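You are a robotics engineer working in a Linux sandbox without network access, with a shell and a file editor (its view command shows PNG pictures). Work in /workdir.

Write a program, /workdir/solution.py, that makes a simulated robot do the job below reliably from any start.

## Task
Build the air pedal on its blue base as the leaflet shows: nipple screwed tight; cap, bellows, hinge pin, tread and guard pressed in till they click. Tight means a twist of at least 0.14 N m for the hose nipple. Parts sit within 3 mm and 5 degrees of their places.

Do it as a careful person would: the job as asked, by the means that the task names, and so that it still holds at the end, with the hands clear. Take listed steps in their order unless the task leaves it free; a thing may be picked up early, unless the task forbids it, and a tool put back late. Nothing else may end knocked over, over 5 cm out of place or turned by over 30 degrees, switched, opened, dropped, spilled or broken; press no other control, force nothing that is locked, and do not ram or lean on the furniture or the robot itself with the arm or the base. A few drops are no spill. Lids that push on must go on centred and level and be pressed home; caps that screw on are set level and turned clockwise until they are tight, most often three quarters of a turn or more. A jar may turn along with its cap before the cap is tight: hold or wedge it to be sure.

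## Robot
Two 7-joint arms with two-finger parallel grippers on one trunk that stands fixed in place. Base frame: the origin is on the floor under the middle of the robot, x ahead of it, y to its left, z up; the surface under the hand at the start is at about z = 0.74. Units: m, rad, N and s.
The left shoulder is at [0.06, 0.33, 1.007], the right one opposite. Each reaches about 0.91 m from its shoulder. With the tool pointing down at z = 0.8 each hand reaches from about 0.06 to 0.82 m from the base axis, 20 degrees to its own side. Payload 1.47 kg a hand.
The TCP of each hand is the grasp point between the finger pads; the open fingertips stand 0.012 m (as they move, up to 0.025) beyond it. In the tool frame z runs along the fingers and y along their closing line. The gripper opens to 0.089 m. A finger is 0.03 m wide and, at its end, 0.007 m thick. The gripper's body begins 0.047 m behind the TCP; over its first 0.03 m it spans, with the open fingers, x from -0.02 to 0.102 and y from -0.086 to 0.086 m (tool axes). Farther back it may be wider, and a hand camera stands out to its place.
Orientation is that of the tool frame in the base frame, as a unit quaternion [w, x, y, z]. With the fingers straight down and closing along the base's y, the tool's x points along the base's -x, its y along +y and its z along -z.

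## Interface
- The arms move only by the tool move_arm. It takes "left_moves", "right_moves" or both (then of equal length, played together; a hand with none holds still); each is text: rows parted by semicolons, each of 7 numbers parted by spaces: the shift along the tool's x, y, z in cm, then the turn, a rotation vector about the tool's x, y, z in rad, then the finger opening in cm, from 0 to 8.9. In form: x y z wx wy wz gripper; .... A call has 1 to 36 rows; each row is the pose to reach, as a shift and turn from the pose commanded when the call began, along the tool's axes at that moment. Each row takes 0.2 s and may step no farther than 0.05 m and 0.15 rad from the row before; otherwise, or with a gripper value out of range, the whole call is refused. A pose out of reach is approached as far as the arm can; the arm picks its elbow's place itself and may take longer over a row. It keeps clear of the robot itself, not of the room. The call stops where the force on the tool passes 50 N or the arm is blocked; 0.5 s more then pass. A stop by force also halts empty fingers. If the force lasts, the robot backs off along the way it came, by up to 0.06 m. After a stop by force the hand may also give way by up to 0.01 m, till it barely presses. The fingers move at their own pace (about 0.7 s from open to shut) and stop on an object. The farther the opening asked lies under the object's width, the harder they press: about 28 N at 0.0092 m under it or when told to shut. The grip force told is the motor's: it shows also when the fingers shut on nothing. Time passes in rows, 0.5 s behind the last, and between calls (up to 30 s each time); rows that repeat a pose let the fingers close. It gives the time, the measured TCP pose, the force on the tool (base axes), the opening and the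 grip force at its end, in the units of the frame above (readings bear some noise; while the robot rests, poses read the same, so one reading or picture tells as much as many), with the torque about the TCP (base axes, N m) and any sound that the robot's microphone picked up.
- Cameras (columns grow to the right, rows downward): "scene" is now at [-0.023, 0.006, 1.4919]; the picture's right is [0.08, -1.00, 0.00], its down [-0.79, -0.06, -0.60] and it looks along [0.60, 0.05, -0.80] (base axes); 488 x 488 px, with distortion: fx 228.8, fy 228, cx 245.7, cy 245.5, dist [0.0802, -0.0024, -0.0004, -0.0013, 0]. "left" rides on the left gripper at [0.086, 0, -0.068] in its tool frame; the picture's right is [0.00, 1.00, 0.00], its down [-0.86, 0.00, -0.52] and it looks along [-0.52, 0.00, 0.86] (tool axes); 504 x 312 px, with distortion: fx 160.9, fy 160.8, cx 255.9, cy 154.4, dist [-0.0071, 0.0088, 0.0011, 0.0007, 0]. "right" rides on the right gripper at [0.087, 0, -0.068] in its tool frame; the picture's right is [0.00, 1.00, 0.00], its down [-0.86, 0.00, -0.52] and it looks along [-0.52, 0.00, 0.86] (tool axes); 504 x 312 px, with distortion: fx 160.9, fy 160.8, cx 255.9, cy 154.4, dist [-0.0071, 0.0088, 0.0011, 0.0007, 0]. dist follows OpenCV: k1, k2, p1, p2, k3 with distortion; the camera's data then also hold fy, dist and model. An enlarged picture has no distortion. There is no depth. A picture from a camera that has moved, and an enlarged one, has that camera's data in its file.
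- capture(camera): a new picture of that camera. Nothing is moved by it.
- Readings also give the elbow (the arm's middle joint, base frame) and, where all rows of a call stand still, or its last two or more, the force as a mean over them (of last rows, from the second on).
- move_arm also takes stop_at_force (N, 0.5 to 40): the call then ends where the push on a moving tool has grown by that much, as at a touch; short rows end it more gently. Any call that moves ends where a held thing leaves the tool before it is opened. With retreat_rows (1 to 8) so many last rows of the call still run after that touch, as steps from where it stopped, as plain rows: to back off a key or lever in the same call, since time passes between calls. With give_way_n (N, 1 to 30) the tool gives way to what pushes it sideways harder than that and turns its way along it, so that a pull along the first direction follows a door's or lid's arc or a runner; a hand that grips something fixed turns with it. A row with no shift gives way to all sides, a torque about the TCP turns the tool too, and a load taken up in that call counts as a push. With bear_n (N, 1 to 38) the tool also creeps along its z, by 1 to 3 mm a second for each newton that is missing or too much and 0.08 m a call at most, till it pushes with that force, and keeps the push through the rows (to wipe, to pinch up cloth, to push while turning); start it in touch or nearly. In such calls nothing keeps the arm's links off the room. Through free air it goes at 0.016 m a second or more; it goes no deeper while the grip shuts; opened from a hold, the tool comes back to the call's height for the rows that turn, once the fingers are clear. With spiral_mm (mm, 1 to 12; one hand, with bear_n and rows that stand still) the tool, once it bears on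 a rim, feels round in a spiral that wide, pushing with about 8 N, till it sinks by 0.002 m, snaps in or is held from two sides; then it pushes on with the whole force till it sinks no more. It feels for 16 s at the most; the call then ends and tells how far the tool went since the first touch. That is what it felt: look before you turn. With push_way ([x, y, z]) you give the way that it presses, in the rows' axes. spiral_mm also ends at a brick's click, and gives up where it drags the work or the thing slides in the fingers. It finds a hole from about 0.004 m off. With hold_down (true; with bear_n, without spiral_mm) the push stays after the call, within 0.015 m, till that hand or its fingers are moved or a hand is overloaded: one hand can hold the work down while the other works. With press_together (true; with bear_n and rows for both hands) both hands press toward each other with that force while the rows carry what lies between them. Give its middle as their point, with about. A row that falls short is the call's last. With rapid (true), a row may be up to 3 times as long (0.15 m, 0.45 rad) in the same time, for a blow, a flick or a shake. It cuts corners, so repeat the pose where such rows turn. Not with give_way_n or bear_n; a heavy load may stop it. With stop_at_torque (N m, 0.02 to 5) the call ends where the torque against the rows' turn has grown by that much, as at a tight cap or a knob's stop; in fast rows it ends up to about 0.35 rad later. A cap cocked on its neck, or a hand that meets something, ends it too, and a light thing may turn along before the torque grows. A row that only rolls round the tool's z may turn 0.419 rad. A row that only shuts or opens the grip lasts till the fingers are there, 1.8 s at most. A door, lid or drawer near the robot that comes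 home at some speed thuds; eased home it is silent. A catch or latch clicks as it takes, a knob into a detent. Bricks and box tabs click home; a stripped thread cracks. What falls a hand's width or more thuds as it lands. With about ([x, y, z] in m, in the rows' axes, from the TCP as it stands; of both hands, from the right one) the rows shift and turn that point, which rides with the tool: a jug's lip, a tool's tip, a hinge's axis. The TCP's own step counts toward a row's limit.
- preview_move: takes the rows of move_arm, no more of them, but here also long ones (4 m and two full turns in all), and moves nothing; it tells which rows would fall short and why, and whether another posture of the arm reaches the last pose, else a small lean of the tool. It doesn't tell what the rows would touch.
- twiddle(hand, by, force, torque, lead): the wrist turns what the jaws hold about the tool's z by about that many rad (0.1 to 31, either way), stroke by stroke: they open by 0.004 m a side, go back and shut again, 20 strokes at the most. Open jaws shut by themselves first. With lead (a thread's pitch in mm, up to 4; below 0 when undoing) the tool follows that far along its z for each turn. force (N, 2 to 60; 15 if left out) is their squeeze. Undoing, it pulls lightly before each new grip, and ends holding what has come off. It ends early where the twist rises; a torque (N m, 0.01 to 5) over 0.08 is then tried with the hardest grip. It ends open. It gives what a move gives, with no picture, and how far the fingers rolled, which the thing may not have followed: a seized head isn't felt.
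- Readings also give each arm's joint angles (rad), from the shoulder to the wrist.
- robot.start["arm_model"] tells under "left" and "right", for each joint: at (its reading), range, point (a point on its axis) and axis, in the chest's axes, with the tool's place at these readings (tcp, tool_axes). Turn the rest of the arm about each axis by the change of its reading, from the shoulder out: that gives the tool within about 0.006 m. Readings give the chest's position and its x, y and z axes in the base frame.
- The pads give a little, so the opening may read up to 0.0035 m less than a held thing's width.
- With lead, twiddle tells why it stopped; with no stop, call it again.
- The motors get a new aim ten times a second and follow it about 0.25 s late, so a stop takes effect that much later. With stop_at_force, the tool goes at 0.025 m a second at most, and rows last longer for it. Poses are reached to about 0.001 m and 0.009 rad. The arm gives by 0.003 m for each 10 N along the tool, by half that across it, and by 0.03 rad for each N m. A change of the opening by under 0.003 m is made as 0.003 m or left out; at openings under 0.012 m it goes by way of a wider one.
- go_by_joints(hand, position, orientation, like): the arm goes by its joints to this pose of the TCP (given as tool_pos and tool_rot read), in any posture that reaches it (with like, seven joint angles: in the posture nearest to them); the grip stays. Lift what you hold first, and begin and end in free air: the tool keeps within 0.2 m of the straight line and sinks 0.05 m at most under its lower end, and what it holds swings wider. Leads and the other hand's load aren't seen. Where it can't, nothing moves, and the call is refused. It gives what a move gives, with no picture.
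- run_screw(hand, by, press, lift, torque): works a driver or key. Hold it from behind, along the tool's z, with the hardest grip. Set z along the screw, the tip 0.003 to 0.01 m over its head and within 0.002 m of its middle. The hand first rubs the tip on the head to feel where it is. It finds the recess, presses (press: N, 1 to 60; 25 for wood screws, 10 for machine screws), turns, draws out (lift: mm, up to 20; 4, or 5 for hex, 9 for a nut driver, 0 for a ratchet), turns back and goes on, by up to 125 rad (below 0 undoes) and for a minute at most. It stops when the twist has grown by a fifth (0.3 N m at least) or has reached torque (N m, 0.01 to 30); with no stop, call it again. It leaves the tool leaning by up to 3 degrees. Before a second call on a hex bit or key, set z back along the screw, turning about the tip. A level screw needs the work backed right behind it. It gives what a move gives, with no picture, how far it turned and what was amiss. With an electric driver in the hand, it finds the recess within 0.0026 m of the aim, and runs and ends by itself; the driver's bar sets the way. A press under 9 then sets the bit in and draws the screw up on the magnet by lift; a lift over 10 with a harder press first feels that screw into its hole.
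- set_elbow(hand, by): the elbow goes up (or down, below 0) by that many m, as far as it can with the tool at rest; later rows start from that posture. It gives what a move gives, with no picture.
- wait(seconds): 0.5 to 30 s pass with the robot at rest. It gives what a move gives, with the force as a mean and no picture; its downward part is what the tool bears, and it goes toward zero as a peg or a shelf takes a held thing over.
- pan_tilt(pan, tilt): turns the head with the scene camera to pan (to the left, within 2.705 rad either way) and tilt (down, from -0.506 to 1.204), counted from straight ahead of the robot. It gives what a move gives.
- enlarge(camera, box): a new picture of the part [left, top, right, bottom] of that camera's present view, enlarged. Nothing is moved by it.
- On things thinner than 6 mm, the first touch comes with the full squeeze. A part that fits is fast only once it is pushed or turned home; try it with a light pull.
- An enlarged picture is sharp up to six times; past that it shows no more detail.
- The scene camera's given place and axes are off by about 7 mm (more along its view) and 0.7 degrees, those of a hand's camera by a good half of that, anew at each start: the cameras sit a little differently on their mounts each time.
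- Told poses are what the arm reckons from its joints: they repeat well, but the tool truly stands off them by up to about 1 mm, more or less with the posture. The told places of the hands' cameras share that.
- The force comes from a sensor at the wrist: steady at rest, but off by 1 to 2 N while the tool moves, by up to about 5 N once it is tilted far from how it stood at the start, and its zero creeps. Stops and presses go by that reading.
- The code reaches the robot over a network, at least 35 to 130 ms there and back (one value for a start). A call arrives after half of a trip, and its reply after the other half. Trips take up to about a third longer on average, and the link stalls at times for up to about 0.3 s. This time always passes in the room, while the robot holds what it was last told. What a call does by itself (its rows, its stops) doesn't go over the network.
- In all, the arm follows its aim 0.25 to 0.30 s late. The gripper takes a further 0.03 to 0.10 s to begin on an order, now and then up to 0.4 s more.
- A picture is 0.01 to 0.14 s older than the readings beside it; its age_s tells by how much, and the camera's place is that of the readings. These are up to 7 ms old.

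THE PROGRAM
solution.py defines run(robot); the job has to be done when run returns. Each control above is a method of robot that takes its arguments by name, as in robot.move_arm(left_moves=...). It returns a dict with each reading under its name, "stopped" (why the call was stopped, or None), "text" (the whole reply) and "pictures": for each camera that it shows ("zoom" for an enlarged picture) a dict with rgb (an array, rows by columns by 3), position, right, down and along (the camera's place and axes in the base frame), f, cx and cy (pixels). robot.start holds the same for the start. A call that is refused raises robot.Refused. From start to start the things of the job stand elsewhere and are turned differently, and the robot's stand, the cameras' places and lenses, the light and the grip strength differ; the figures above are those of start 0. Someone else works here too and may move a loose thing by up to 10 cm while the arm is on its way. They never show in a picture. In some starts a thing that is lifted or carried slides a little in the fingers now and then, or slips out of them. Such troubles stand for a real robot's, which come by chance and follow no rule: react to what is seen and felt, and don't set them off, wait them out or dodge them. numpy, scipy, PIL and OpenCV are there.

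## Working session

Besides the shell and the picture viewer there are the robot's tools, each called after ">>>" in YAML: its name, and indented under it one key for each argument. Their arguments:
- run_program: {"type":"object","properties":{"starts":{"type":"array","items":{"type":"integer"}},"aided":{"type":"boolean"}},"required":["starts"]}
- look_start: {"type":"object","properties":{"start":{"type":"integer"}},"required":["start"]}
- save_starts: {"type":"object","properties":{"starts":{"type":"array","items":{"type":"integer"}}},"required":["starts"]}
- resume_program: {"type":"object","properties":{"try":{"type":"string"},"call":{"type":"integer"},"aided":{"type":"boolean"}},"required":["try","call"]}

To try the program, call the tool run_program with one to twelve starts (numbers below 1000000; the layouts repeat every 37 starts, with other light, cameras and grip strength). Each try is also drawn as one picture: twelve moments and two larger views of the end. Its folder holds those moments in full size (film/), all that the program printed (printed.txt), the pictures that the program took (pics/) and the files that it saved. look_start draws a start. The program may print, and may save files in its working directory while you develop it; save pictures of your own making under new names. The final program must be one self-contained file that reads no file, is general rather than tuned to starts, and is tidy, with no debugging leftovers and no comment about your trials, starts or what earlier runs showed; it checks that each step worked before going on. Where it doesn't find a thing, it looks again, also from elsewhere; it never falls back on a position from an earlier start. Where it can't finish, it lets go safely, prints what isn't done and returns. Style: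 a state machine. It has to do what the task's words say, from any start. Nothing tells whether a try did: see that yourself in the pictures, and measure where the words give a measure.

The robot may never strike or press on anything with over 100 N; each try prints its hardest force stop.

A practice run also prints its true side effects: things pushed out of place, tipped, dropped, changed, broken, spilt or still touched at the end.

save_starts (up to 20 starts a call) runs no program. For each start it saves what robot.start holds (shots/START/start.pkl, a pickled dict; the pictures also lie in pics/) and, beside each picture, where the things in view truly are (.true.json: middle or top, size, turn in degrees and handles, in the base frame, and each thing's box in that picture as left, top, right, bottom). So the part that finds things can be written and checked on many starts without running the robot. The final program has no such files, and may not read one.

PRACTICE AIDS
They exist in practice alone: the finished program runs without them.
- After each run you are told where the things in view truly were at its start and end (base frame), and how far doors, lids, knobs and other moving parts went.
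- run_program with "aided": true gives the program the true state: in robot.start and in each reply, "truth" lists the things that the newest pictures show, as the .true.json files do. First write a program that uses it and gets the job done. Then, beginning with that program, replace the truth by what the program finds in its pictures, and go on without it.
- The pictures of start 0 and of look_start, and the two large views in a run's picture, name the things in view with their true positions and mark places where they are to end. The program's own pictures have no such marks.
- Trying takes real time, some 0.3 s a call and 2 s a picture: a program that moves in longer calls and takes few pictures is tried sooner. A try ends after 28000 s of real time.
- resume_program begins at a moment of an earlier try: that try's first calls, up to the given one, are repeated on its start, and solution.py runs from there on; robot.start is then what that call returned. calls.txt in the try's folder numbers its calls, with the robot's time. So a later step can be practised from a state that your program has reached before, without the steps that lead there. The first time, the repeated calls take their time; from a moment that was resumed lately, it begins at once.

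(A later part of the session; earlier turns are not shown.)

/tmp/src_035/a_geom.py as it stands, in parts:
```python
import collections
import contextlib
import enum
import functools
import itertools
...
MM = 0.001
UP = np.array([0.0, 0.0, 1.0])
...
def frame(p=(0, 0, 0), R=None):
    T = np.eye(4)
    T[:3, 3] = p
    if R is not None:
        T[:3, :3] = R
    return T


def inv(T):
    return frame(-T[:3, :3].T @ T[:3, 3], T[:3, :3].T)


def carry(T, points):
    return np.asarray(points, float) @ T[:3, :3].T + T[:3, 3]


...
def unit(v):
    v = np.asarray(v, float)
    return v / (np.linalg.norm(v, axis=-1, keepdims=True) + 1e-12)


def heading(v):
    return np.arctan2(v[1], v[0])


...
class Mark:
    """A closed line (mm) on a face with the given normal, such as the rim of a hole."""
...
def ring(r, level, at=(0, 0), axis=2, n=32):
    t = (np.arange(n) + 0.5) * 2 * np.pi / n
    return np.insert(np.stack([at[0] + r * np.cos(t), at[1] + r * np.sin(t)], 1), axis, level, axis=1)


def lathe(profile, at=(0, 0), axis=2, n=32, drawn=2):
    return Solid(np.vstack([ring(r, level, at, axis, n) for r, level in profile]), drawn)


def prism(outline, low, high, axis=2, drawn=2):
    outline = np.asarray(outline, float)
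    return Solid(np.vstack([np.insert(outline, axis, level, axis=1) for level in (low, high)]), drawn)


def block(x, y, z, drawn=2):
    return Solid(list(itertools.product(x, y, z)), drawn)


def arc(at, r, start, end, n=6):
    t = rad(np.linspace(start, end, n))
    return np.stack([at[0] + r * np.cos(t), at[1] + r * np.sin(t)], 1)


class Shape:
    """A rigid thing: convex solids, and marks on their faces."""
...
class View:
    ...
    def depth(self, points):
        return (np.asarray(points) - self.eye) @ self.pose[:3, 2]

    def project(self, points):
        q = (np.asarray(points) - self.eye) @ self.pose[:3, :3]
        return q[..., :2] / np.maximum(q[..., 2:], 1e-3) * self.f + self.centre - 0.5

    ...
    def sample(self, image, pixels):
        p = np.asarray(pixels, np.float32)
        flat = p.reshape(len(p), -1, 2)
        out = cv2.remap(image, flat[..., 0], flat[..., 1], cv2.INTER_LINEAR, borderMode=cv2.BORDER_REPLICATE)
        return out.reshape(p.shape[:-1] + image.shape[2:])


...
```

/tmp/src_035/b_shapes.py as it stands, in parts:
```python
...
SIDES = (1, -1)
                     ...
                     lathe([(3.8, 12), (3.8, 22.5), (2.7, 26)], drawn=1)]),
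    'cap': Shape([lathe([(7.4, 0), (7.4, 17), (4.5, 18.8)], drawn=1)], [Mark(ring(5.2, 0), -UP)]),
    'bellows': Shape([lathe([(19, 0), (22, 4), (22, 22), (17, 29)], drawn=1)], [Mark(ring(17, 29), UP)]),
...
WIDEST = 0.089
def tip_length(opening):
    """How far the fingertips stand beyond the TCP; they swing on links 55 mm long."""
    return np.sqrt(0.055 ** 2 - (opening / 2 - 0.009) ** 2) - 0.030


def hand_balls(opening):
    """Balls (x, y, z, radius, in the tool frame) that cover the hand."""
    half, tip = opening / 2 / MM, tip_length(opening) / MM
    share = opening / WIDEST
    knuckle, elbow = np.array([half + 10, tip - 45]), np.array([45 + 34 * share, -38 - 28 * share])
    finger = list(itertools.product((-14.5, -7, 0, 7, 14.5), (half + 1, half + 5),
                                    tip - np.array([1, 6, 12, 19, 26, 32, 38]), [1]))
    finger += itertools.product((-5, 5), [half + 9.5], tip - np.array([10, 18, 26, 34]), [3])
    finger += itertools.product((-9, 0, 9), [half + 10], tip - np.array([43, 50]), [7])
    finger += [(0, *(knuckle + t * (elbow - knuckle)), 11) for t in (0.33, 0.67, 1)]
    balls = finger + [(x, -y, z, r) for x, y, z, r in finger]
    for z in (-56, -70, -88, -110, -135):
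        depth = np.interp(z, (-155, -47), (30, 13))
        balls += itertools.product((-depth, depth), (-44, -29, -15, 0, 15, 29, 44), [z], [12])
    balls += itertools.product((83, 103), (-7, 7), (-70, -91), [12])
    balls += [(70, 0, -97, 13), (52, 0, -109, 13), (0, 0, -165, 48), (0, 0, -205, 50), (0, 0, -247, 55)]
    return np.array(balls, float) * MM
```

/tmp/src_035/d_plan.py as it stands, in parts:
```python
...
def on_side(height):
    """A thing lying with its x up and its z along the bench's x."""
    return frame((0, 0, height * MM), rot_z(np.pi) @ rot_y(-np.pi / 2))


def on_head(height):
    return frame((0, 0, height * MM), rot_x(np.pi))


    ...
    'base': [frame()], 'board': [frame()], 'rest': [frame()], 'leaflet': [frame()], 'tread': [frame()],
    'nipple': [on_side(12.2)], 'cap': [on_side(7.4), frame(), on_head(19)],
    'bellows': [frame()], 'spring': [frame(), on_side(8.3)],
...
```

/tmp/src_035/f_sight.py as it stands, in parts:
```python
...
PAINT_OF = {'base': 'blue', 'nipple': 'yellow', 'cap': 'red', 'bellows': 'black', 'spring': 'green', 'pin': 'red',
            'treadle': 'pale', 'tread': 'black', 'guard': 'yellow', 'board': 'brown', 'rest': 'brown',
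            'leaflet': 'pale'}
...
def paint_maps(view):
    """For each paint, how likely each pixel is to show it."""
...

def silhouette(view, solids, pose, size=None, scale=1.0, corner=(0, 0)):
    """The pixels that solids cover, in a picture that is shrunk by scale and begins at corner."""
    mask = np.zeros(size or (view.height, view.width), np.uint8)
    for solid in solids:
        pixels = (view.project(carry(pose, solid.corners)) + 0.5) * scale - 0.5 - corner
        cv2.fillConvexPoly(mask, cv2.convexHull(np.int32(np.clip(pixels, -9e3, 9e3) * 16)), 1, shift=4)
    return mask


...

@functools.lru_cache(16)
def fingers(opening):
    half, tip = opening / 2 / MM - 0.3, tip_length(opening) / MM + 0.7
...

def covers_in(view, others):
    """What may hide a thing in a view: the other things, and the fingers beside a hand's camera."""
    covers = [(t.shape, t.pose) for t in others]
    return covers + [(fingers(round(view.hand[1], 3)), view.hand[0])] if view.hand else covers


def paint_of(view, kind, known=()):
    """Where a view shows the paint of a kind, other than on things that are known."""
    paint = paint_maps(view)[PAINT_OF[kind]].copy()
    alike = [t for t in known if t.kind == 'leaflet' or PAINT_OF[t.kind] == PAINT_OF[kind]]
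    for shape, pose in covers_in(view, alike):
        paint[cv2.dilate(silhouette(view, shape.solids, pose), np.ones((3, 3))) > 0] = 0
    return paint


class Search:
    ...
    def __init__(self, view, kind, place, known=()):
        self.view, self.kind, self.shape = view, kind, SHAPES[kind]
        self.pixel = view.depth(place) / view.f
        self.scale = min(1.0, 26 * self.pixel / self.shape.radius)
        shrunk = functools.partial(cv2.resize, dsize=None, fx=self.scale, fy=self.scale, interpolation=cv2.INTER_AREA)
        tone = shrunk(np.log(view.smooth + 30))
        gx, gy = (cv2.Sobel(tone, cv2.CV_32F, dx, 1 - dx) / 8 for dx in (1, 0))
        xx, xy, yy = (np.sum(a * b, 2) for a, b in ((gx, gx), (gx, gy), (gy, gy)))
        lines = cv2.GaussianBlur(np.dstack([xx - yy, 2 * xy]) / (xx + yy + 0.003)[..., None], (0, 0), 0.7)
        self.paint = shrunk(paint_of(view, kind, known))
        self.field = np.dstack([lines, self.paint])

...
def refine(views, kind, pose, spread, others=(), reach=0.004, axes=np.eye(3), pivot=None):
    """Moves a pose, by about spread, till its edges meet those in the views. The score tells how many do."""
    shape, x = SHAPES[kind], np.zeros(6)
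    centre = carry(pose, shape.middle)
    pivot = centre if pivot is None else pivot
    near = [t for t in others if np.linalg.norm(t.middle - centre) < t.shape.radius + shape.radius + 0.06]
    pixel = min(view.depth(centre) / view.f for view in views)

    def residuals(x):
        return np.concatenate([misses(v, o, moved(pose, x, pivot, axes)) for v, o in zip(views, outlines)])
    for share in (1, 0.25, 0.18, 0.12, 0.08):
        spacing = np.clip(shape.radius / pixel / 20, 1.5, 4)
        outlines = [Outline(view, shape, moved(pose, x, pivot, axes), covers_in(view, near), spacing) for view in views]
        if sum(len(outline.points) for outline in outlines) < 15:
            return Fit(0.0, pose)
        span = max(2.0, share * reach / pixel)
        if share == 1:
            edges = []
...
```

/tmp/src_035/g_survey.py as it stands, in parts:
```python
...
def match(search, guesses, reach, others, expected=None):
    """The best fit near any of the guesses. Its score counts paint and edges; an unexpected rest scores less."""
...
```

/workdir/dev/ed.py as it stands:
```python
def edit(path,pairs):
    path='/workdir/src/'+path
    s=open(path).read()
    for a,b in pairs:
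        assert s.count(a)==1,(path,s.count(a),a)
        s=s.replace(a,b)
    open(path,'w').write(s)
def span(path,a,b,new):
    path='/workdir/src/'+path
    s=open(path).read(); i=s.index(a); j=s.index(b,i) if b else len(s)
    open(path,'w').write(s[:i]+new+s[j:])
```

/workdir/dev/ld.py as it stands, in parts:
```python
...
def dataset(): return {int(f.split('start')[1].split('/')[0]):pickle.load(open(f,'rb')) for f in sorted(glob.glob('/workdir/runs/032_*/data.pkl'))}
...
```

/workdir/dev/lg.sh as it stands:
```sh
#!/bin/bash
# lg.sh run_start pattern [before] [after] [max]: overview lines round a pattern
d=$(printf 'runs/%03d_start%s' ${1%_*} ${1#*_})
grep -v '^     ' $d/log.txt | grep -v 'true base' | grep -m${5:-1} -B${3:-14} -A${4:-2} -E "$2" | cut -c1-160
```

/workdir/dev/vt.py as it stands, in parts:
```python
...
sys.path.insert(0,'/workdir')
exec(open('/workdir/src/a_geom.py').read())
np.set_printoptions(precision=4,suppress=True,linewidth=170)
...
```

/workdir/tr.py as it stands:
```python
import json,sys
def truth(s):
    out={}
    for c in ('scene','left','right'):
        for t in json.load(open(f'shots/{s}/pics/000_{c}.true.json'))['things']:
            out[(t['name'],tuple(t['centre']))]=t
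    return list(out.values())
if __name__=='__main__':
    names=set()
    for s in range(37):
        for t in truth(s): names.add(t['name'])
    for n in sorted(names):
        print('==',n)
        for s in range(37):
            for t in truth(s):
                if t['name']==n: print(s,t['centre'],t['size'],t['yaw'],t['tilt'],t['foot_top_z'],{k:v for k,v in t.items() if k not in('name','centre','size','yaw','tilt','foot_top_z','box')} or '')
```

View /tmp/m.png

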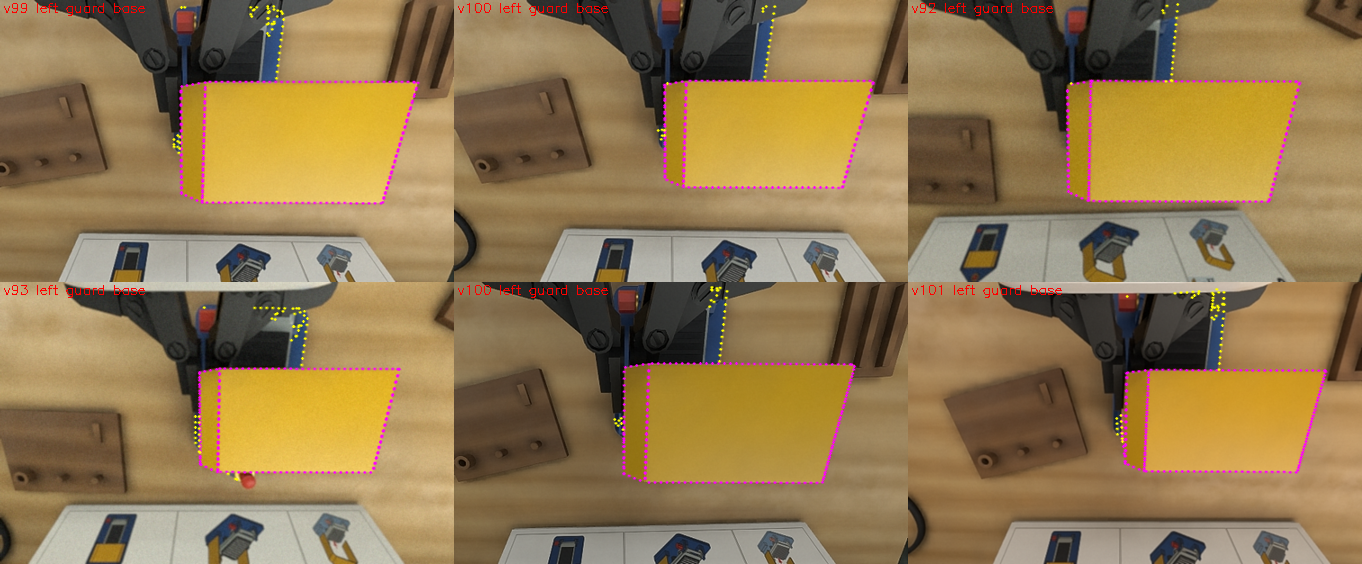

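```bash
cd /workdir; python3 - <<'E'
import re,glob,collections,numpy as np
S=collections.defaultdict(list)
for d in sorted(glob.glob('runs/03[45]_*')):
    for m in re.finditer(r'load v(\d+) (\w+) ([\d.]+)/([\d.]+) in tool (\S.*)',open(d+'/log.txt').read()):
        s=float(m.group(3)); S[m.group(2)].append(s)
        if s<0.62 and not ('start21' in d and m.group(2)=='cap'): print(d[5:],m.group(0))
for k,v in S.items(): print(k,len(v),np.percentile(v,[0,10,50,90]))
S=collections.defaultdict(list)
for d in sorted(glob.glob('runs/03[45]_*')):
    for m in re.finditer(r'seek v(\d+) (\w+) (\w+) ([\d.]+)',open(d+'/log.txt').read()):
        S[m.group(3),m.group(2)=='scene'].append(float(m.group(4)))
for k,v in sorted(S.items()): print(k,len(v),np.percentile(v,[0,10,50,90]).round(2))
E
grep -B22 -m1 "nipple does not go in" runs/035_start12/log.txt | grep -v "^      " | head -1;  dev/lg.sh 35_12 'nipple does not go in' 24 0; grep -m6 "true base" runs/035_start12/log.txt | tail -1
```

```text
034_start1 load v59 bellows 0.51/0.65 in tool [-2.9 -0.2 3.7][-0.1 -8.3 -0.0]
034_start1 load v60 bellows 0.50/0.57 in tool [1.9 -0.1 -2.5][-0.0 0.4 -0.0]
034_start1 load v61 bellows 0.52/0.59 in tool [0.2 -0.2 0.1][-0.0 0.3 0.0]
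034_start1 load v64 bellows 0.53/0.63 in tool [-0.4 -0.0 -0.1][-0.0 -0.0 -0.0]
034_start1 load v65 bellows 0.52/0.60 in tool [0.2 0.2 0.0][-0.0 -0.0 -0.0]
034_start1 load v68 bellows 0.51/0.64 in tool [0.1 0.1 -0.5][-0.0 7.6 0.0]
034_start1 load v69 bellows 0.56/0.56 in tool [-0.1 -0.4 -0.0][0.0 -0.1 -0.0]
034_start1 load v87 spring 0.60/0.60 in tool [-0.0 -0.2 -0.0][-0.2 -1.5 -0.1]
034_start1 load v88 spring 0.56/0.56 in tool [-0.2 0.3 -0.0][-0.1 0.0 -0.1]
034_start10 load v32 nipple 0.52/0.81 in tool [-8.2 0.3 8.8][-0.0 11.1 0.1]
034_start21 load v31 nipple 0.55/0.74 in tool [-5.0 0.5 7.2][-0.1 14.3 0.0]
034_start21 load v49 bellows 0.53/0.68 in tool [-2.4 -0.9 3.3][-0.0 -8.4 -0.1]
034_start21 load v50 bellows 0.53/0.62 in tool [1.3 -0.2 -1.5][-0.0 0.4 0.0]
034_start21 load v51 bellows 0.51/0.59 in tool [0.2 0.3 -0.5][-0.0 0.2 -0.0]
034_start21 load v54 bellows 0.55/0.63 in tool [0.1 -0.1 0.1][0.0 0.1 0.0]
034_start21 load v55 bellows 0.50/0.56 in tool [-0.1 0.2 0.1][0.0 0.0 0.0]
034_start21 load v58 bellows 0.58/0.64 in tool [0.3 -0.6 2.9][-0.0 4.4 0.0]
034_start21 load v59 bellows 0.57/0.58 in tool [0.0 0.4 -0.4][0.0 1.8 0.0]
034_start21 load v104 pin 0.54/0.60 in tool [0.6 0.1 0.5][0.0 0.8 0.3]
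034_start3 load v33 nipple 0.61/0.77 in tool [-3.8 -0.5 4.2][0.1 -0.6 0.1]
034_start3 load v34 nipple 0.60/0.84 in tool [-3.8 -0.6 4.9][0.0 11.9 0.0]
034_start3 load v50 nipple 0.58/0.81 in tool [-1.4 0.0 1.0][-0.1 30.0 0.1]
034_start30 load v27 nipple 0.55/0.68 in tool [-4.9 -0.1 6.8][0.0 13.8 -0.0]
034_start30 load v52 bellows 0.52/0.68 in tool [-2.9 -0.5 3.2][-0.1 -8.4 -0.0]
034_start30 load v53 bellows 0.50/0.56 in tool [1.5 0.4 -1.8][-0.1 -2.2 -0.0]
034_start30 load v54 bellows 0.50/0.60 in tool [0.2 -0.0 -0.1][-0.1 -0.1 -0.0]
034_start30 load v57 bellows 0.53/0.63 in tool [-0.0 0.1 -0.0][-0.0 -0.2 -0.0]
034_start30 load v58 bellows 0.49/0.57 in tool [0.1 -0.5 0.0][-0.1 0.1 -0.0]
034_start30 load v61 bellows 0.52/0.65 in tool [0.5 0.1 -1.1][0.1 10.9 -0.0]
034_start30 load v62 bellows 0.58/0.58 in tool [-0.3 -0.4 0.1][-0.0 -0.1 0.0]
034_start30 load v78 spring 0.61/0.61 in tool [-0.0 -0.0 -0.1][-0.1 -0.2 -0.1]
034_start36 load v30 nipple 0.55/0.78 in tool [-5.0 0.2 6.3][-0.1 12.7 -0.1]
034_start36 load v49 bellows 0.56/0.71 in tool [-3.0 -0.0 3.7][0.1 -8.1 0.0]
034_start36 load v50 bellows 0.55/0.69 in tool [2.5 -0.1 -3.5][-0.0 8.3 0.0]
034_start5 load v31 nipple 0.57/0.76 in tool [-4.8 0.1 6.4][0.0 13.5 -0.0]
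034_start5 load v60 bellows 0.54/0.68 in tool [-2.2 -0.4 3.0][-0.0 -8.2 0.0]
034_start5 load v62 bellows 0.60/0.69 in tool [0.0 0.5 -0.5][-0.0 0.4 -0.0]
034_start8 load v46 bellows 0.54/0.65 in tool [-1.0 -1.3 0.6][-0.0 1.4 0.0]
034_start8 load v47 bellows 0.61/0.61 in tool [-0.3 1.2 -0.3][0.0 -0.8 -0.0]
034_start8 load v66 spring 0.61/0.61 in tool [-0.2 -0.1 0.3][-0.3 -0.5 -0.2]
035_start1 load v49 bellows 0.42/0.42 in tool [0.0 0.0 0.0][0.0 0.0 0.0]
035_start1 load v50 bellows 0.57/0.57 in tool [-0.9 0.2 -1.0][0.0 -0.0 -0.0]
035_start1 load v70 spring 0.50/0.50 in tool [0.0 0.0 0.0][0.0 0.0 0.0]
035_start1 load v71 spring 0.50/0.50 in tool [-0.0 0.0 -0.0][0.0 0.0 0.0]
035_start10 load v29 nipple 0.52/0.52 in tool [0.5 0.4 0.5][0.0 0.1 0.0]
035_start10 load v47 bellows 0.34/0.34 in tool [0.0 0.0 0.0][0.0 0.0 0.0]
035_start10 load v48 bellows 0.53/0.53 in tool [0.0 -0.0 0.0][-0.0 -0.0 -0.0]
035_start10 load v62 spring 0.55/0.55 in tool [0.0 0.0 0.0][0.0 0.0 0.0]
035_start10 load v63 spring 0.50/0.50 in tool [0.0 0.0 0.0][0.0 -0.0 0.0]
035_start12 load v33 nipple 0.61/0.61 in tool [0.6 -0.3 0.6][0.0 -0.1 -0.0]
035_start12 load v41 nipple 0.53/0.53 in tool [-0.5 0.3 -0.4][-0.0 -0.3 -0.0]
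035_start12 load v63 bellows 0.45/0.45 in tool [0.0 0.0 0.0][0.0 0.0 0.0]
035_start12 load v64 bellows 0.55/0.55 in tool [0.0 0.0 -0.0][-0.0 -0.0 0.0]
035_start12 load v71 spring 0.31/0.31 in tool [0.0 0.0 0.0][0.0 0.0 0.0]
035_start12 load v72 spring 0.38/0.38 in tool [0.0 0.0 0.0][0.0 -0.0 0.0]
035_start12 load v78 spring 0.55/0.55 in tool [0.0 0.0 0.0][0.0 0.0 0.0]
035_start12 load v79 spring 0.56/0.56 in tool [-0.2 0.1 -0.1][-0.1 -0.3 -0.0]
035_start16 load v30 nipple 0.53/0.53 in tool [0.0 0.0 0.0][0.0 0.0 0.0]
035_start16 load v31 nipple 0.48/0.48 in tool [-0.0 0.0 -0.0][0.0 0.0 0.0]
035_start16 load v41 cap 0.58/0.58 in tool [0.2 -0.0 0.3][-0.0 0.1 0.0]
035_start16 load v55 bellows 0.33/0.33 in tool [0.0 0.0 0.0][0.0 0.0 0.0]
035_start16 load v56 bellows 0.54/0.54 in tool [-0.0 0.0 -0.0][0.0 0.0 0.0]
035_start2 load v27 nipple 0.61/0.61 in tool [0.0 0.0 0.0][0.0 0.0 0.0]
035_start2 load v61 bellows 0.44/0.44 in tool [0.0 0.0 0.0][0.0 0.0 0.0]
035_start2 load v62 bellows 0.58/0.58 in tool [-0.5 -1.7 -0.1][-0.0 0.1 0.0]
035_start2 load v77 spring 0.56/0.56 in tool [0.1 -0.5 0.2][-0.0 0.1 -0.0]
035_start2 load v97 tread 0.43/0.43 in tool [0.0 0.0 0.0][0.0 0.0 0.0]
035_start2 load v98 tread 0.49/0.49 in tool [0.0 0.0 0.0][-0.0 -0.0 -0.0]
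035_start3 load v30 nipple 0.58/0.58 in tool [0.4 -1.1 0.5][-0.0 0.1 -0.0]
035_start3 load v31 nipple 0.49/0.49 in tool [-0.4 1.1 -0.5][0.0 -0.1 0.0]
035_start3 load v54 bellows 0.46/0.46 in tool [0.0 0.0 0.0][0.0 0.0 0.0]
035_start3 load v55 bellows 0.53/0.53 in tool [0.0 0.0 0.0][0.0 -0.0 0.0]
035_start3 load v69 spring 0.51/0.51 in tool [0.0 0.0 0.0][0.0 0.0 0.0]
035_start3 load v70 spring 0.45/0.45 in tool [-0.0 0.0 -0.0][0.0 0.0 0.0]
035_start30 load v26 nipple 0.61/0.61 in tool [0.4 0.6 0.6][-0.0 0.1 -0.0]
035_start30 load v27 nipple 0.52/0.52 in tool [-0.4 -0.6 -0.6][0.0 -0.1 0.0]
035_start30 load v43 bellows 0.44/0.44 in tool [0.0 0.0 0.0][0.0 0.0 0.0]
035_start30 load v44 bellows 0.60/0.60 in tool [-0.4 0.7 -0.0][0.0 0.1 -0.0]
035_start30 load v59 spring 0.61/0.61 in tool [-0.1 -0.3 -0.1][-0.0 -0.1 -0.0]
035_start33 load v35 nipple 0.56/0.56 in tool [0.3 0.6 0.3][0.0 0.0 0.0]
035_start33 load v36 nipple 0.56/0.56 in tool [-0.7 -0.3 -0.5][0.0 -0.2 0.0]
035_start33 load v50 bellows 0.38/0.38 in tool [0.0 0.0 0.0][0.0 0.0 0.0]
035_start33 load v51 bellows 0.54/0.54 in tool [-0.0 0.0 0.0][0.0 0.0 0.0]
035_start33 load v72 treadle 0.23/0.23 in tool [0.0 0.0 0.0][0.0 0.0 0.0]
035_start33 load v73 treadle 0.24/0.24 in tool [-0.0 -0.0 0.0][0.0 0.0 0.0]
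035_start33 load v80 pin 0.61/0.61 in tool [-0.2 -0.3 0.1][0.0 0.3 0.0]
035_start36 load v47 bellows 0.43/0.43 in tool [0.0 0.0 0.0][0.0 0.0 0.0]
035_start36 load v63 spring 0.54/0.54 in tool [0.8 1.4 0.9][-0.0 0.3 -0.0]
035_start5 load v27 nipple 0.57/0.57 in tool [0.3 -0.1 -0.0][0.0 -0.1 0.0]
035_start5 load v35 cap 0.55/0.55 in tool [-0.1 -0.2 0.0][-0.0 0.0 0.0]
035_start5 load v43 bellows 0.40/0.40 in tool [0.0 0.0 0.0][0.0 0.0 0.0]
035_start5 load v44 bellows 0.54/0.54 in tool [0.0 -0.0 -0.0][-0.0 -0.0 -0.0]
035_start5 load v59 spring 0.59/0.59 in tool [-0.1 0.0 -0.0][0.0 -0.1 0.0]
035_start5 load v78 tread 0.36/0.36 in tool [0.0 0.0 0.0][0.0 0.0 0.0]
035_start5 load v79 tread 0.59/0.59 in tool [0.7 0.4 0.6][-0.0 -0.2 0.1]
035_start5 load v94 guard 0.33/0.33 in tool [0.0 0.0 0.0][0.0 0.0 0.0]
035_start5 load v95 guard 0.31/0.31 in tool [-0.0 -0.0 0.0][-0.0 0.0 -0.0]
035_start8 load v41 bellows 0.42/0.42 in tool [0.0 0.0 0.0][0.0 0.0 0.0]
035_start8 load v42 bellows 0.55/0.55 in tool [-0.0 0.0 -0.0][0.0 0.0 -0.0]
035_start8 load v59 spring 0.56/0.56 in tool [-0.2 0.0 -0.3][-0.1 0.2 -0.0]
035_start8 load v87 guard 0.47/0.47 in tool [0.0 0.0 0.0][0.0 0.0 0.0]
035_start8 load v88 guard 0.49/0.49 in tool [0.0 -0.0 -0.0][-0.0 -0.0 0.0]
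nipple 65 [0.48  0.538 0.69  0.82 ]
cap 64 [0.54  0.643 0.75  0.877]
bellows 51 [0.33 0.42 0.53 0.6 ]
spring 70 [0.31  0.537 0.68  0.761]
treadle 34 [0.23 0.73 0.84 0.91]
pin 66 [0.54  0.645 0.77  0.815]
tread 28 [0.36  0.56  0.715 0.833]
guard 37 [0.31 0.61 0.82 0.9 ]
('base', True) 48 [0.71 0.8  0.84 0.89]
('bellows', False) 21 [0.95 1.01 1.04 1.09]
('bellows', True) 28 [0.55 1.01 1.08 1.16]
('board', True) 29 [0.82 0.83 0.86 0.89]
('cap', False) 61 [0.79 1.06 1.17 1.21]
('cap', True) 43 [0.96 1.14 1.17 1.2 ]
('guard', False) 24 [0.87 0.9  1.02 1.08]
('guard', True) 36 [0.91 0.94 1.04 1.08]
('nipple', False) 79 [0.   0.46 0.94 1.02]
('nipple', True) 73 [0.28 0.7  0.83 0.96]
('pin', False) 20 [0.9  0.91 0.96 1.01]
('pin', True) 26 [0.83 0.86 0.94 0.96]
('rest', True) 30 [0.28 0.3  0.82 0.89]
('spring', False) 39 [0.87 0.97 1.14 1.2 ]
('spring', True) 50 [0.95 1.11 1.2  1.23]
('tread', False) 52 [0.35 0.36 1.17 1.22]
('tread', True) 129 [0.37 0.37 0.48 1.16]
('treadle', False) 19 [0.98 0.99 1.05 1.1 ]
('treadle', True) 25 [0.86 0.89 0.95 1.03]
   push depth 22.0 limit 4 -> went 4.5 side [-0.1 0.0 0.0] force 4.0 clicks 0
    ~ true nipple [723.0 3.0 784.0] yaw -102.0 tilt 1 mine [722.9 0.9 785.7]
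   load v33 nipple 0.61/0.61 in tool [0.6 -0.3 0.6][0.0 -0.1 -0.0]
   base v33 right [0.61] at [643.9 2.6 739.8] 0.6 moved [-0.6 1.5 -0.3][0.0 0.1 0.4]
    ~ true nipple [723.0 5.0 784.0] yaw -101.0 tilt 1 mine [722.8 3.3 785.3]
   load v34 nipple 0.64/0.64 in tool [-0.1 -0.4 -0.1][0.0 0.0 -0.0]
   base v34 right [0.65] at [644.3 2.3 740.2] 0.5 moved [0.3 -0.3 0.4][0.0 -0.1 -0.1]
   push depth 22.0 limit 4 -> went 5.0 side [0.3 0.4 0.0] force 4.2 clicks 0
   short 9.6 off [0.4 0.7 -0.0][0.2 -0.1 -0.0]
   short 9.6 off [0.5 0.7 0.0][-0.0 -0.1 -0.0]
   push depth 22.0 limit 4 -> went 5.4 side [0.4 0.1 0.0] force 5.0 clicks 0
   short 9.6 off [1.9 1.1 -0.0][0.2 -0.2 -0.0]
   short 9.5 off [2.0 1.2 -0.0][-0.0 -0.1 -0.0]
   push depth 22.0 limit 4 -> went 4.5 side [0.4 0.0 0.0] force 4.2 clicks 0
   short 9.7 off [-1.2 -0.6 -0.0][0.1 -0.1 -0.0]
   short 9.7 off [-1.2 -0.5 0.0][-0.0 -0.1 -0.0]
   push depth 22.0 limit 4 -> went 5.0 side [0.0 0.4 0.0] force 4.8 clicks 0
   short 9.6 off [0.7 -1.1 -0.0][0.3 0.1 0.0]
   short 9.6 off [0.7 -1.0 -0.0][0.2 0.3 0.0]
   push depth 22.0 limit 4 -> went 4.5 side [-0.1 0.0 0.0] force 4.0 clicks 0
   short 9.7 off [0.2 2.0 -0.0][0.2 -0.2 -0.0]
   short 9.8 off [0.7 2.7 -0.0][0.1 -0.2 -0.0]
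   push depth 22.0 limit 4 -> went 4.5 side [0.5 -0.1 0.0] force 4.2 clicks 0
   short 9.7 off [0.6 0.0 -0.0][0.2 -0.3 -0.0]
   short 9.9 off [0.8 0.6 -0.0][0.1 -0.1 -0.0]
!! SETBACK the nipple does not go in
    ~ true base [644.0 0.0 763.0] yaw -90.0 tilt 0 
```

```bash
cd /workdir; python3 dev/ov.py 35_33 3 0.9 73 35_5:95 79 35_12:72 34 35_8:88 35_3:70 35_16:56 35_16:31; for x in "33 v73" "5 v95" "5 v79" "12 v72" "8 v88" "3 v70"; do set -- $x; grep -B3 -A8 "load $2 " runs/035_start$1/log.txt | grep -E "true|load|base v|short" | cut -c1-130 | head -5; echo; done
```

```text
    ~ true treadle [571.0 50.0 800.0] yaw -90.0 tilt 6 mine [571.5 49.8 804.6]
    ~ true base [594.0 51.0 763.0] yaw -90.0 tilt 0 
   load v73 treadle 0.24/0.24 in tool [-0.0 -0.0 0.0][0.0 0.0 0.0]
   base v73 left [0.51 0.51 0.30 0.36] at [595.5 49.6 740.3] -0.2 moved [-0.1 -0.6 0.4][0.0 0.1 -0.2]

    ~ true guard [619.0 -49.0 812.0] yaw 88.0 tilt 3 mine [619.6 -49.0 817.3]
    ~ true base [593.0 -49.0 763.0] yaw -92.0 tilt 0 
   load v95 guard 0.31/0.31 in tool [-0.0 -0.0 0.0][-0.0 0.0 -0.0]
   base v95 left [0.67] at [592.9 -48.5 740.6] -1.8 moved [-0.2 0.0 0.3][-0.1 0.0 -0.2]

    ~ true tread [577.0 -49.0 790.0] yaw -92.0 tilt 1 mine [575.9 -48.2 793.3]
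    ~ true base [593.0 -49.0 763.0] yaw -92.0 tilt 0 
   load v79 tread 0.59/0.59 in tool [0.7 0.4 0.6][-0.0 -0.2 0.1]
   base v79 left [0.74] at [592.6 -49.1 740.0] -1.7 moved [0.0 0.2 0.2][-0.0 -0.0 0.1]
    ~ true tread [576.0 -50.0 791.0] yaw -92.0 tilt 1 mine [576.3 -49.6 793.5]

    ~ true spring [464.0 -318.0 755.0] yaw -120.0 tilt 0 mine [657.0 15.2 786.4]
    ~ true spring [657.0 15.0 781.0] yaw 149.0 tilt 1 mine [657.0 15.2 786.4]
    ~ true base [643.0 1.0 763.0] yaw -90.0 tilt 0 
   load v72 spring 0.38/0.38 in tool [0.0 0.0 0.0][0.0 -0.0 0.0]
   base v72 left [0.80] at [642.7 1.2 739.7] 1.0 moved [-0.1 -0.4 0.2][-0.0 -0.0 0.0]

    ~ true guard [719.0 52.0 813.0] yaw 87.0 tilt 4 mine [719.4 51.6 817.0]
    ~ true base [694.0 53.0 763.0] yaw -93.0 tilt 0 
   load v88 guard 0.49/0.49 in tool [0.0 -0.0 -0.0][-0.0 -0.0 0.0]
   base v88 left [0.74] at [693.4 53.0 739.9] -2.7 moved [-0.1 0.0 -0.1][0.0 0.1 0.1]

    ~ true spring [658.0 88.0 786.0] yaw -144.0 tilt 0 mine [658.8 87.6 786.3]
    ~ true spring [658.0 114.0 766.0] yaw 94.0 tilt 0 mine [658.8 87.6 786.3]
    ~ true base [643.0 101.0 763.0] yaw -90.0 tilt 0 
   load v70 spring 0.45/0.45 in tool [-0.0 0.0 -0.0][0.0 0.0 0.0]
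   base v70 left [0.83] at [644.2 100.8 739.9] 0.2 moved [0.1 0.0 -0.1][0.0 0.0 0.0]
```

View /tmp/m.png

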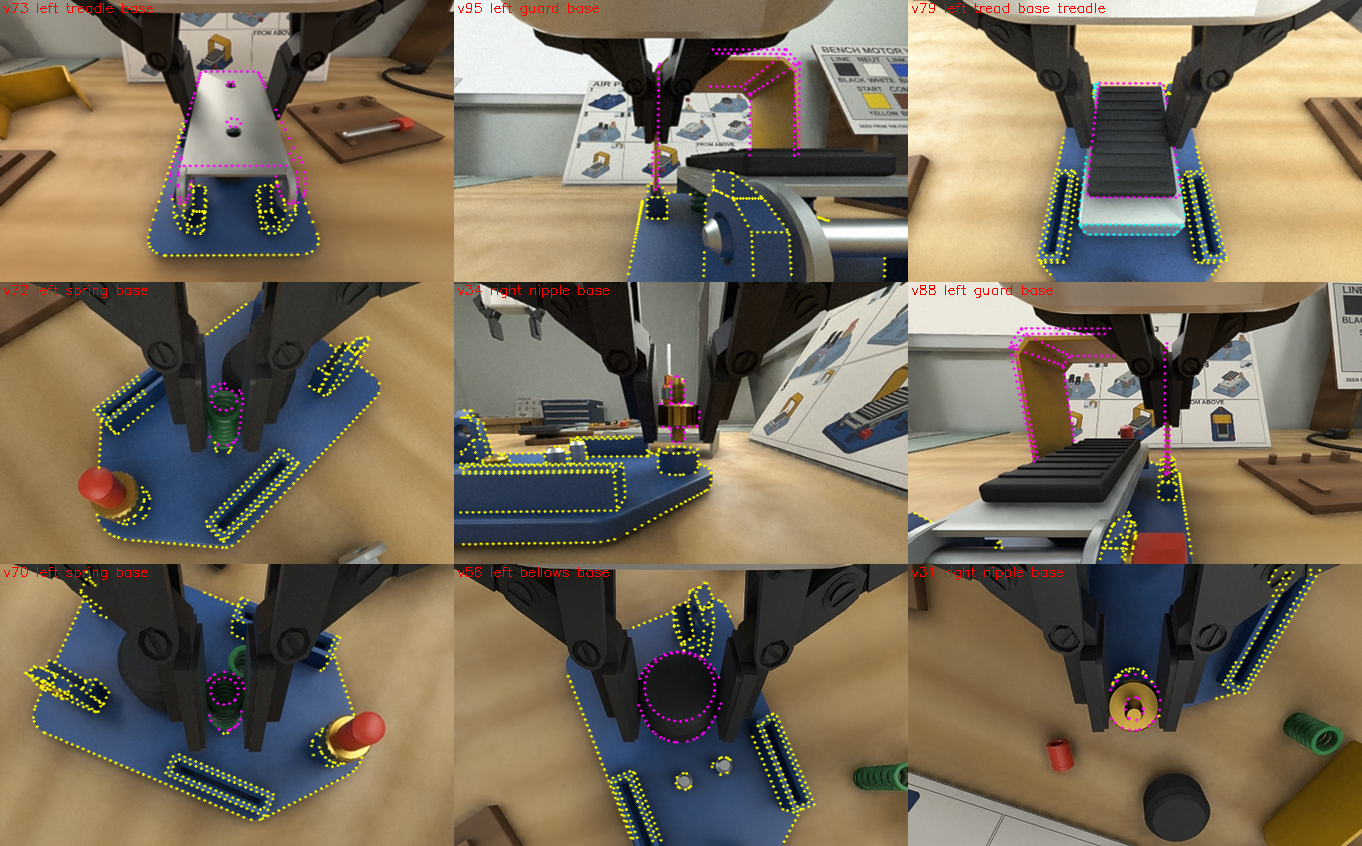

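```bash
cd /workdir; python3 - <<'E'
import re,glob,collections,numpy as np
np.set_printoptions(precision=1,suppress=True)
for d in sorted(glob.glob('runs/035_*')):
    L=open(d+'/log.txt').read().split('\n'); tr=[]; out=[]; desc=''
    for l in L:
        m=re.match(r'\s+~ true (\w+) \[(.*?)\] yaw (\S+) tilt (\S+) mine \[(.*?)\]',l)
        if m: tr.append((m.group(1),np.fromstring(m.group(2),sep=' ')-np.fromstring(m.group(5),sep=' '),m.group(4)))
        m=re.match(r'\s+load v(\d+) (\w+) ([\d.]+)',l)
        if m:
            c=[t for t in tr if t[0]==m.group(2)]
            if c:
                t=min(c,key=lambda t:np.linalg.norm(t[1])); out.append((m.group(1),m.group(2),m.group(3),t[1],t[2]))
        if re.match(r'\s+(base v|seek|refine)',l): tr=[]
    last=None
    for o in out:
        if (np.linalg.norm(o[3])>2.6 or abs(int(o[4])%90-45)<43) and not ('21' in d and o[1]=='cap' and int(o[0])>60): print(d[10:],*o)
E
```

```text
tart1 84 pin 0.62 [-0.4 -1.2  2.7] 93
tart1 85 pin 0.66 [-0.1 -1.5  1.7] 93
tart1 91 pin 0.67 [-0.7 -0.9 -1.9] 87
tart1 92 pin 0.68 [ 0.7 -2.  -2.3] 87
tart12 33 nipple 0.61 [ 0.1  2.1 -1.7] 1
tart12 71 spring 0.31 [-0.5 -0.2 -5.6] 1
tart12 72 spring 0.38 [ 0.  -0.2 -5.4] 1
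tart2 70 spring 0.74 [-1.  -2.3 -0.7] 0
tart2 97 tread 0.43 [-7.5 -0.4  0.4] 2
tart2 98 tread 0.49 [-7.  -1.   0.5] 2
tart21 54 cap 0.85 [-1.3  2.2 -1.2] 179
tart3 90 tread 0.83 [1.1 1.  2.5] 1
tart33 72 treadle 0.23 [-0.1  0.3 -5. ] 6
tart33 73 treadle 0.24 [-0.5  0.2 -4.6] 6
tart36 77 pin 0.78 [-0.3 -3.1  0.2] 89
tart36 83 tread 0.72 [2.1 0.4 1.5] 1
tart36 84 tread 0.88 [1.4 0.9 2.6] 1
tart5 26 nipple 0.63 [ 0.8 -0.2 -2.3] 3
tart5 78 tread 0.36 [ 1.  -0.6 -3.2] 1
tart5 79 tread 0.59 [ 1.1 -0.8 -3.3] 1
tart5 86 tread 0.71 [1.9 0.8 1.6] 1
tart5 94 guard 0.33 [-1.  -0.8 -4.9] 3
tart5 95 guard 0.31 [-0.6  0.  -5.3] 3
tart8 80 tread 0.72 [1.2 1.1 2.7] 1
tart8 87 guard 0.47 [ 0.1 -0.1 -3.3] 3
tart8 88 guard 0.49 [-0.4  0.4 -4. ] 4
```

```bash
cd /workdir; cat dev/sv.py; echo ------; cat dev/hv.py; echo -----; cat dev/truthpose.py; python3 - <<'E'
import sys; sys.argv=['x']
exec(open('/workdir/dev/ld.py').read())
D=dataset(); print(len(D)); d=D[12]; print(d.keys()); print([(l['tag'],l['cam']) for l in d['log']])
E
```

```text
exec(open('/workdir/dev/ld.py').read())
D=dataset(); M=pickle.load(open('dev/mounts.pkl','rb')); ims=[]
class FakeCam(Camera):
    def __init__(s,d,mount):
        s.tiles=[View(l['data']) for l in d['log'][:3]]; w=dict(d['log'][0]['data']); w.update(f=228.8,cx=245,cy=245); s.whole=View(w); s.arm=None; s.mount=mount; s.name='scene'; s.robot=s; s.w=w; s.n=0
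    def enlarge(s,camera,box):
        s.n+=1
        k=488/(box[2]-box[0]); w=dict(s.w); w.update(f=228.8*k,cx=(245-box[0])*k,cy=(245-box[1])*k); v=View(w)
        g=np.stack(np.meshgrid(np.arange(488),np.arange(488)),-1); P=v.eye+v.rays(g); out=np.zeros((488,488,3),np.uint8)+120
        c=v.eye+v.rays([244,244])
        for t in sorted(s.tiles,key=lambda t:-np.abs(t.project(c)-244).max()):
            p=t.project(P).astype(np.float32); m=t.inside(p); im=cv2.remap(cv2.GaussianBlur(t.rgb,(0,0),max(0.01,0.4*t.f/v.f)),p[...,0],p[...,1],cv2.INTER_LINEAR); out[m]=im[m]
        w['rgb']=out; return {'pictures':{'zoom':w}}
_seek=seek; sc=[]
def seek(*a,**k):
    f=_seek(*a,**k); sc.append((a[1],f.score)); return f
def err(kind,pose,c):
    e=np.linalg.norm(c.middle-carry(pose,c.shape.middle))*1000
    a=min(np.degrees(apart(c.pose@tw,pose)[1]) for tw in (twins(kind) if kind in SEAT_OF else twins('tread')))
    if kind in ROUND: a=np.degrees(angle(c.pose[:3,2],pose[:3,2])); a=min(a,180-a) if kind=='spring' else a
    return e,a
if __name__=='__main__':
  for s in map(int,sys.argv[1:] or D):
    d=D[s]; items=d['items']+[t for l in d['log'] for t in (l['truth'] or [])]; T=true_things(d['items'])+true_things(items)
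    b=Bench(); t0=time.time(); o=''; cam=FakeCam(d,M[s]['scene']); sv=Survey(cam,b); del sc[:]
    sv.landmarks(); sv.update()
    for kind in dict.fromkeys(('base',)+LOOSE):
        o+=' '+kind[:4]+kind[6:7]+''.join(' %.2f'%x for k,x in sc if k==kind)
        if len(b.all(kind))<(('base',)+LOOSE).count(kind): o+=' NONE'
        for t in b.all(kind):
            c=min([q for q in T if q.kind==kind],key=lambda q:np.linalg.norm(q.middle-t.middle)); e,a=err(kind,t.pose,c)
            o+=('(%.0fmm %.0f°)'%(e,a) if e>4.5 or a>6 else '')+('' if lies_flat(kind,t.pose) else '[tilt %.0f]'%np.degrees(np.arccos(t.pose[2,2])))
    print(s,'%.0fs %d pics'%(time.time()-t0,cam.n),o,flush=True)
    ims+=[overlay(sv.wide(),[(t.shape,t.pose) for t in b.things],2,spacing=2)[150:850]]
  tile(ims[:6],2)
------
exec(open('/workdir/dev/ld.py').read())
D=dataset(); M=pickle.load(open('dev/mounts.pkl','rb'))
def views(kind):
    for s,d in D.items():
        th=true_things(d['items'])
        for l in d['log']:
            if l['tag']==kind:
                v=mkview(l,M[s][l['cam']]); v.name=str(s)
                c=[t for t in true_things(l['truth'])+th if t.kind==kind]
                t=min(c,key=lambda t:np.linalg.norm(v.project(t.middle)-[252,156]))
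                yield s,v,t,th
if __name__=='__main__':
  ims=[]
  for kind in sys.argv[1:]:
    for s,v,t,th in views(kind):
        f=refine([v],kind,t.pose,(0.003,0.003,0.002,0.02,0.02,0.1) if kind!="tread" else (0.003,0.003,0.005,0.2,0.2,0.1),reach=0.006)
        print(kind,s,'%.2f'%f.score,((carry(f.pose,t.shape.middle)-t.middle)*1000).round(1),np.degrees(rotvec(f.pose[:3,:3]@t.pose[:3,:3].T)).round(1))
        im=overlay(v,[(t.shape,f.pose)],2,covers=covers_in(v,()),spacing=4); c=v.project(t.middle); c=(np.array([504,312])-c)*2
        h=int(min(300,t.shape.radius*v.f/v.depth(t.middle)*2.2)); x0=int(np.clip(c[0]-h,0,1008-2*h)); y0=int(np.clip(c[1]-h,0,624-2*h))
        ims.append(cv2.resize(im[y0:y0+2*h,x0:x0+2*h],(480,480),interpolation=cv2.INTER_AREA))
  tile(ims[::2],4)
-----


KIND={'pedal base':'base','hose nipple':'nipple','dust cap':'cap','air bellows':'bellows','return spring':'spring','pedal treadle':'treadle','hinge pin':'pin','ribbed tread':'tread','toe guard':'guard','pedal parts board':'board','tread rest':'rest'}
def true_things(items):
    out=[]; seen=set()
    byaw=[t['yaw'] for t in items if t['name']=='pedal parts board']
    for t in items:
        k=KIND.get(t['name'])
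        if not k or (k,tuple(t['centre'])) in seen: continue
        seen.add((k,tuple(t['centre'])))
        y=rad(t['yaw']); lying=t['tilt']>45; mid=SHAPES[k].middle.copy()
        L=on_side(0)[:3,:3]
        if k=='base': R=rot_z(y+np.pi/2); mid=np.array([0,0,0.023])
        elif k=='nipple' and t['yaw']==-70: R=rot_z(rad(-160))@L
        elif k=='nipple': R=rot_z(y)@L if lying else np.eye(3)
        elif k=='cap': R=rot_z(y+np.pi)@L if lying else np.eye(3)
        elif k=='spring': R=rot_z(y)@L if lying else np.eye(3)
        elif k=='bellows': R=np.eye(3)
        elif k=='treadle': R=rot_z(y+np.pi/2); mid=np.array([0.051,0,0])
        elif k=='pin': R=rot_z(rad(byaw[0]) if byaw else y)@L
        elif k=='guard': R=rot_z(y-np.pi/2)@rot_y(np.pi/2)@rot_z(np.pi) if lying else rot_z(y+np.pi/2)
        elif k=='tread': R=rot_z(y+(np.pi/2 if t['size'][0]<t['size'][1] else 0)); mid=np.array([0,0,0.0065])
        elif k=='rest': R=rot_z(y+(np.pi/2 if t['size'][0]<t['size'][1] else 0))
        else: R=rot_z(y)
        p=np.array(t['centre'])-R@mid
        if k in('base','board','rest'): p[2]=TABLE
        th=Thing(k,frame(p,R)); th.raw=t; out.append(th)
    return out
12Traceback (most recent call last):
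  File "<stdin>", line 3, in <module>
KeyError: 12
```

```bash
cd /workdir; cat > /tmp/e1.py <<'E'
import sys; sys.path.insert(0,'/workdir/dev')
from ed import *
edit('b_shapes.py',[
("Shape([lathe([(7.4, 0), (7.4, 17), (4.5, 18.8)], drawn=1)], [Mark(ring(5.2, 0), -UP)]),","Shape([lathe([(7.4, 0), (7.4, 16.8), (4.5, 18.8)], drawn=1)]),"),
('''def hand_balls(opening):
    """Balls (x, y, z, radius, in the tool frame) that cover the hand."""
    half, tip = opening / 2 / MM, tip_length(opening) / MM
    share = opening / WIDEST
    knuckle, elbow = np.array([half + 10, tip - 45]), np.array([45 + 34 * share, -38 - 28 * share])
''','''def finger_joints(opening):
    """Where a finger's tip, its knuckle and the far end of its outer link are (y, z in the tool frame, mm)."""
    tip, share = np.array([opening / 2, tip_length(opening)]) / MM, opening / WIDEST
    return tip, tip + (10, -45), np.array([45 + 34 * share, -38 - 28 * share])


@functools.lru_cache(16)
def hand_shape(opening):
    """The hand as its own camera sees it."""
    tip, knuckle, elbow = finger_joints(opening)
    finger = tip + [(-0.3, 0.7), (9, 0.7), (16, -17), (18, -45), (-0.3, -45)]
    links = np.array([knuckle + (-10, 4), knuckle + (10, 8), elbow + (12, 8), (elbow[0] + 12, -80), (2, -80), (2, -58)])
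    return Shape([prism(outline * [s, 1], -half, half, axis=0) for outline, half in ((finger, 16), (links, 13))
                  for s in SIDES] + [block((-27, 27), (-58, 58), (-150, -47))])


def hand_balls(opening):
    """Balls (x, y, z, radius, in the tool frame) that cover the hand."""
    (half, tip), knuckle, elbow = finger_joints(opening)
'''),
])
edit('d_plan.py',[("'cap': [on_side(7.4), frame(), on_head(19)],","'cap': [on_side(7.4), frame()],")])
span('f_sight.py','@functools.lru_cache(16)\ndef fingers','def paint_of','''def covers_in(view, others):
    """What may hide a thing in a view: the other things, and the hand that carries the camera."""
    covers = [(t.shape, t.pose) for t in others]
    return covers + [(hand_shape(round(view.hand[1], 3)), view.hand[0])] if view.hand else covers


''')
edit('f_sight.py',[
('''def silhouette(view''','''@functools.lru_cache(4)
def unribbed(view):
    """A view in which black things show no pattern."""
    plain = copy.copy(view)
    plain.smooth = view.smooth * (1 - paint_maps(view)['black'][..., None])
    return plain


def cap_signs(view, pose):
    """What speaks for a cap's being this way round: a dark hole in one end, a groove near the other."""
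    eye = carry(inv(pose), view.eye)
    side = np.degrees(heading(eye))

    def tone(points):
        return view.sample(view.smooth, view.project(carry(pose, points * MM))[None])[0].sum(1) + 1
    wall = np.array([tone(np.insert(arc((0, 0), 7.4, side - 40, side + 40, 15), 2, z, axis=1)).mean()
                     for z in np.arange(12.6, 15.9, 0.2)])
    groove = np.max(1 - wall[4:-4] / np.minimum(wall[:-8], wall[8:]))
    hole = 1 - np.percentile(tone(np.vstack([ring(r, 0) for r in (1, 2.5, 4)])), 15) / np.median(tone(ring(6.3, 0)))
    return groove + 0.5 * (hole - 0.28) * (unit(eye)[2] < -0.15)


def silhouette(view'''),
('''    paint = paint_maps(view)[PAINT_OF[kind]].copy()
''','''    paint = paint_maps(view)[PAINT_OF[kind]] + 0.4 * (kind == 'rest') * paint_maps(view)['black']
'''),
('''        tone = shrunk(np.log(view.smooth + 30))''','''        tone = shrunk(np.log((unribbed(view) if kind == 'tread' else view).smooth + 30))'''),
('''    pixel = min(view.depth(centre) / view.f for view in views)

''','''    pixel = min(view.depth(centre) / view.f for view in views)
    views = [unribbed(view) for view in views] if kind == 'tread' else views

'''),
])
edit('a_geom.py',[("import contextlib\n","import contextlib\nimport copy\n")])
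E
python3 /tmp/e1.py; python3 dev/ov.py 35_33 3 0.9 73 35_5:95 35_3:100 35_12:72 34 35_10:93 35_3:70 35_16:56 35_16:31
```

```text
(no output)
```

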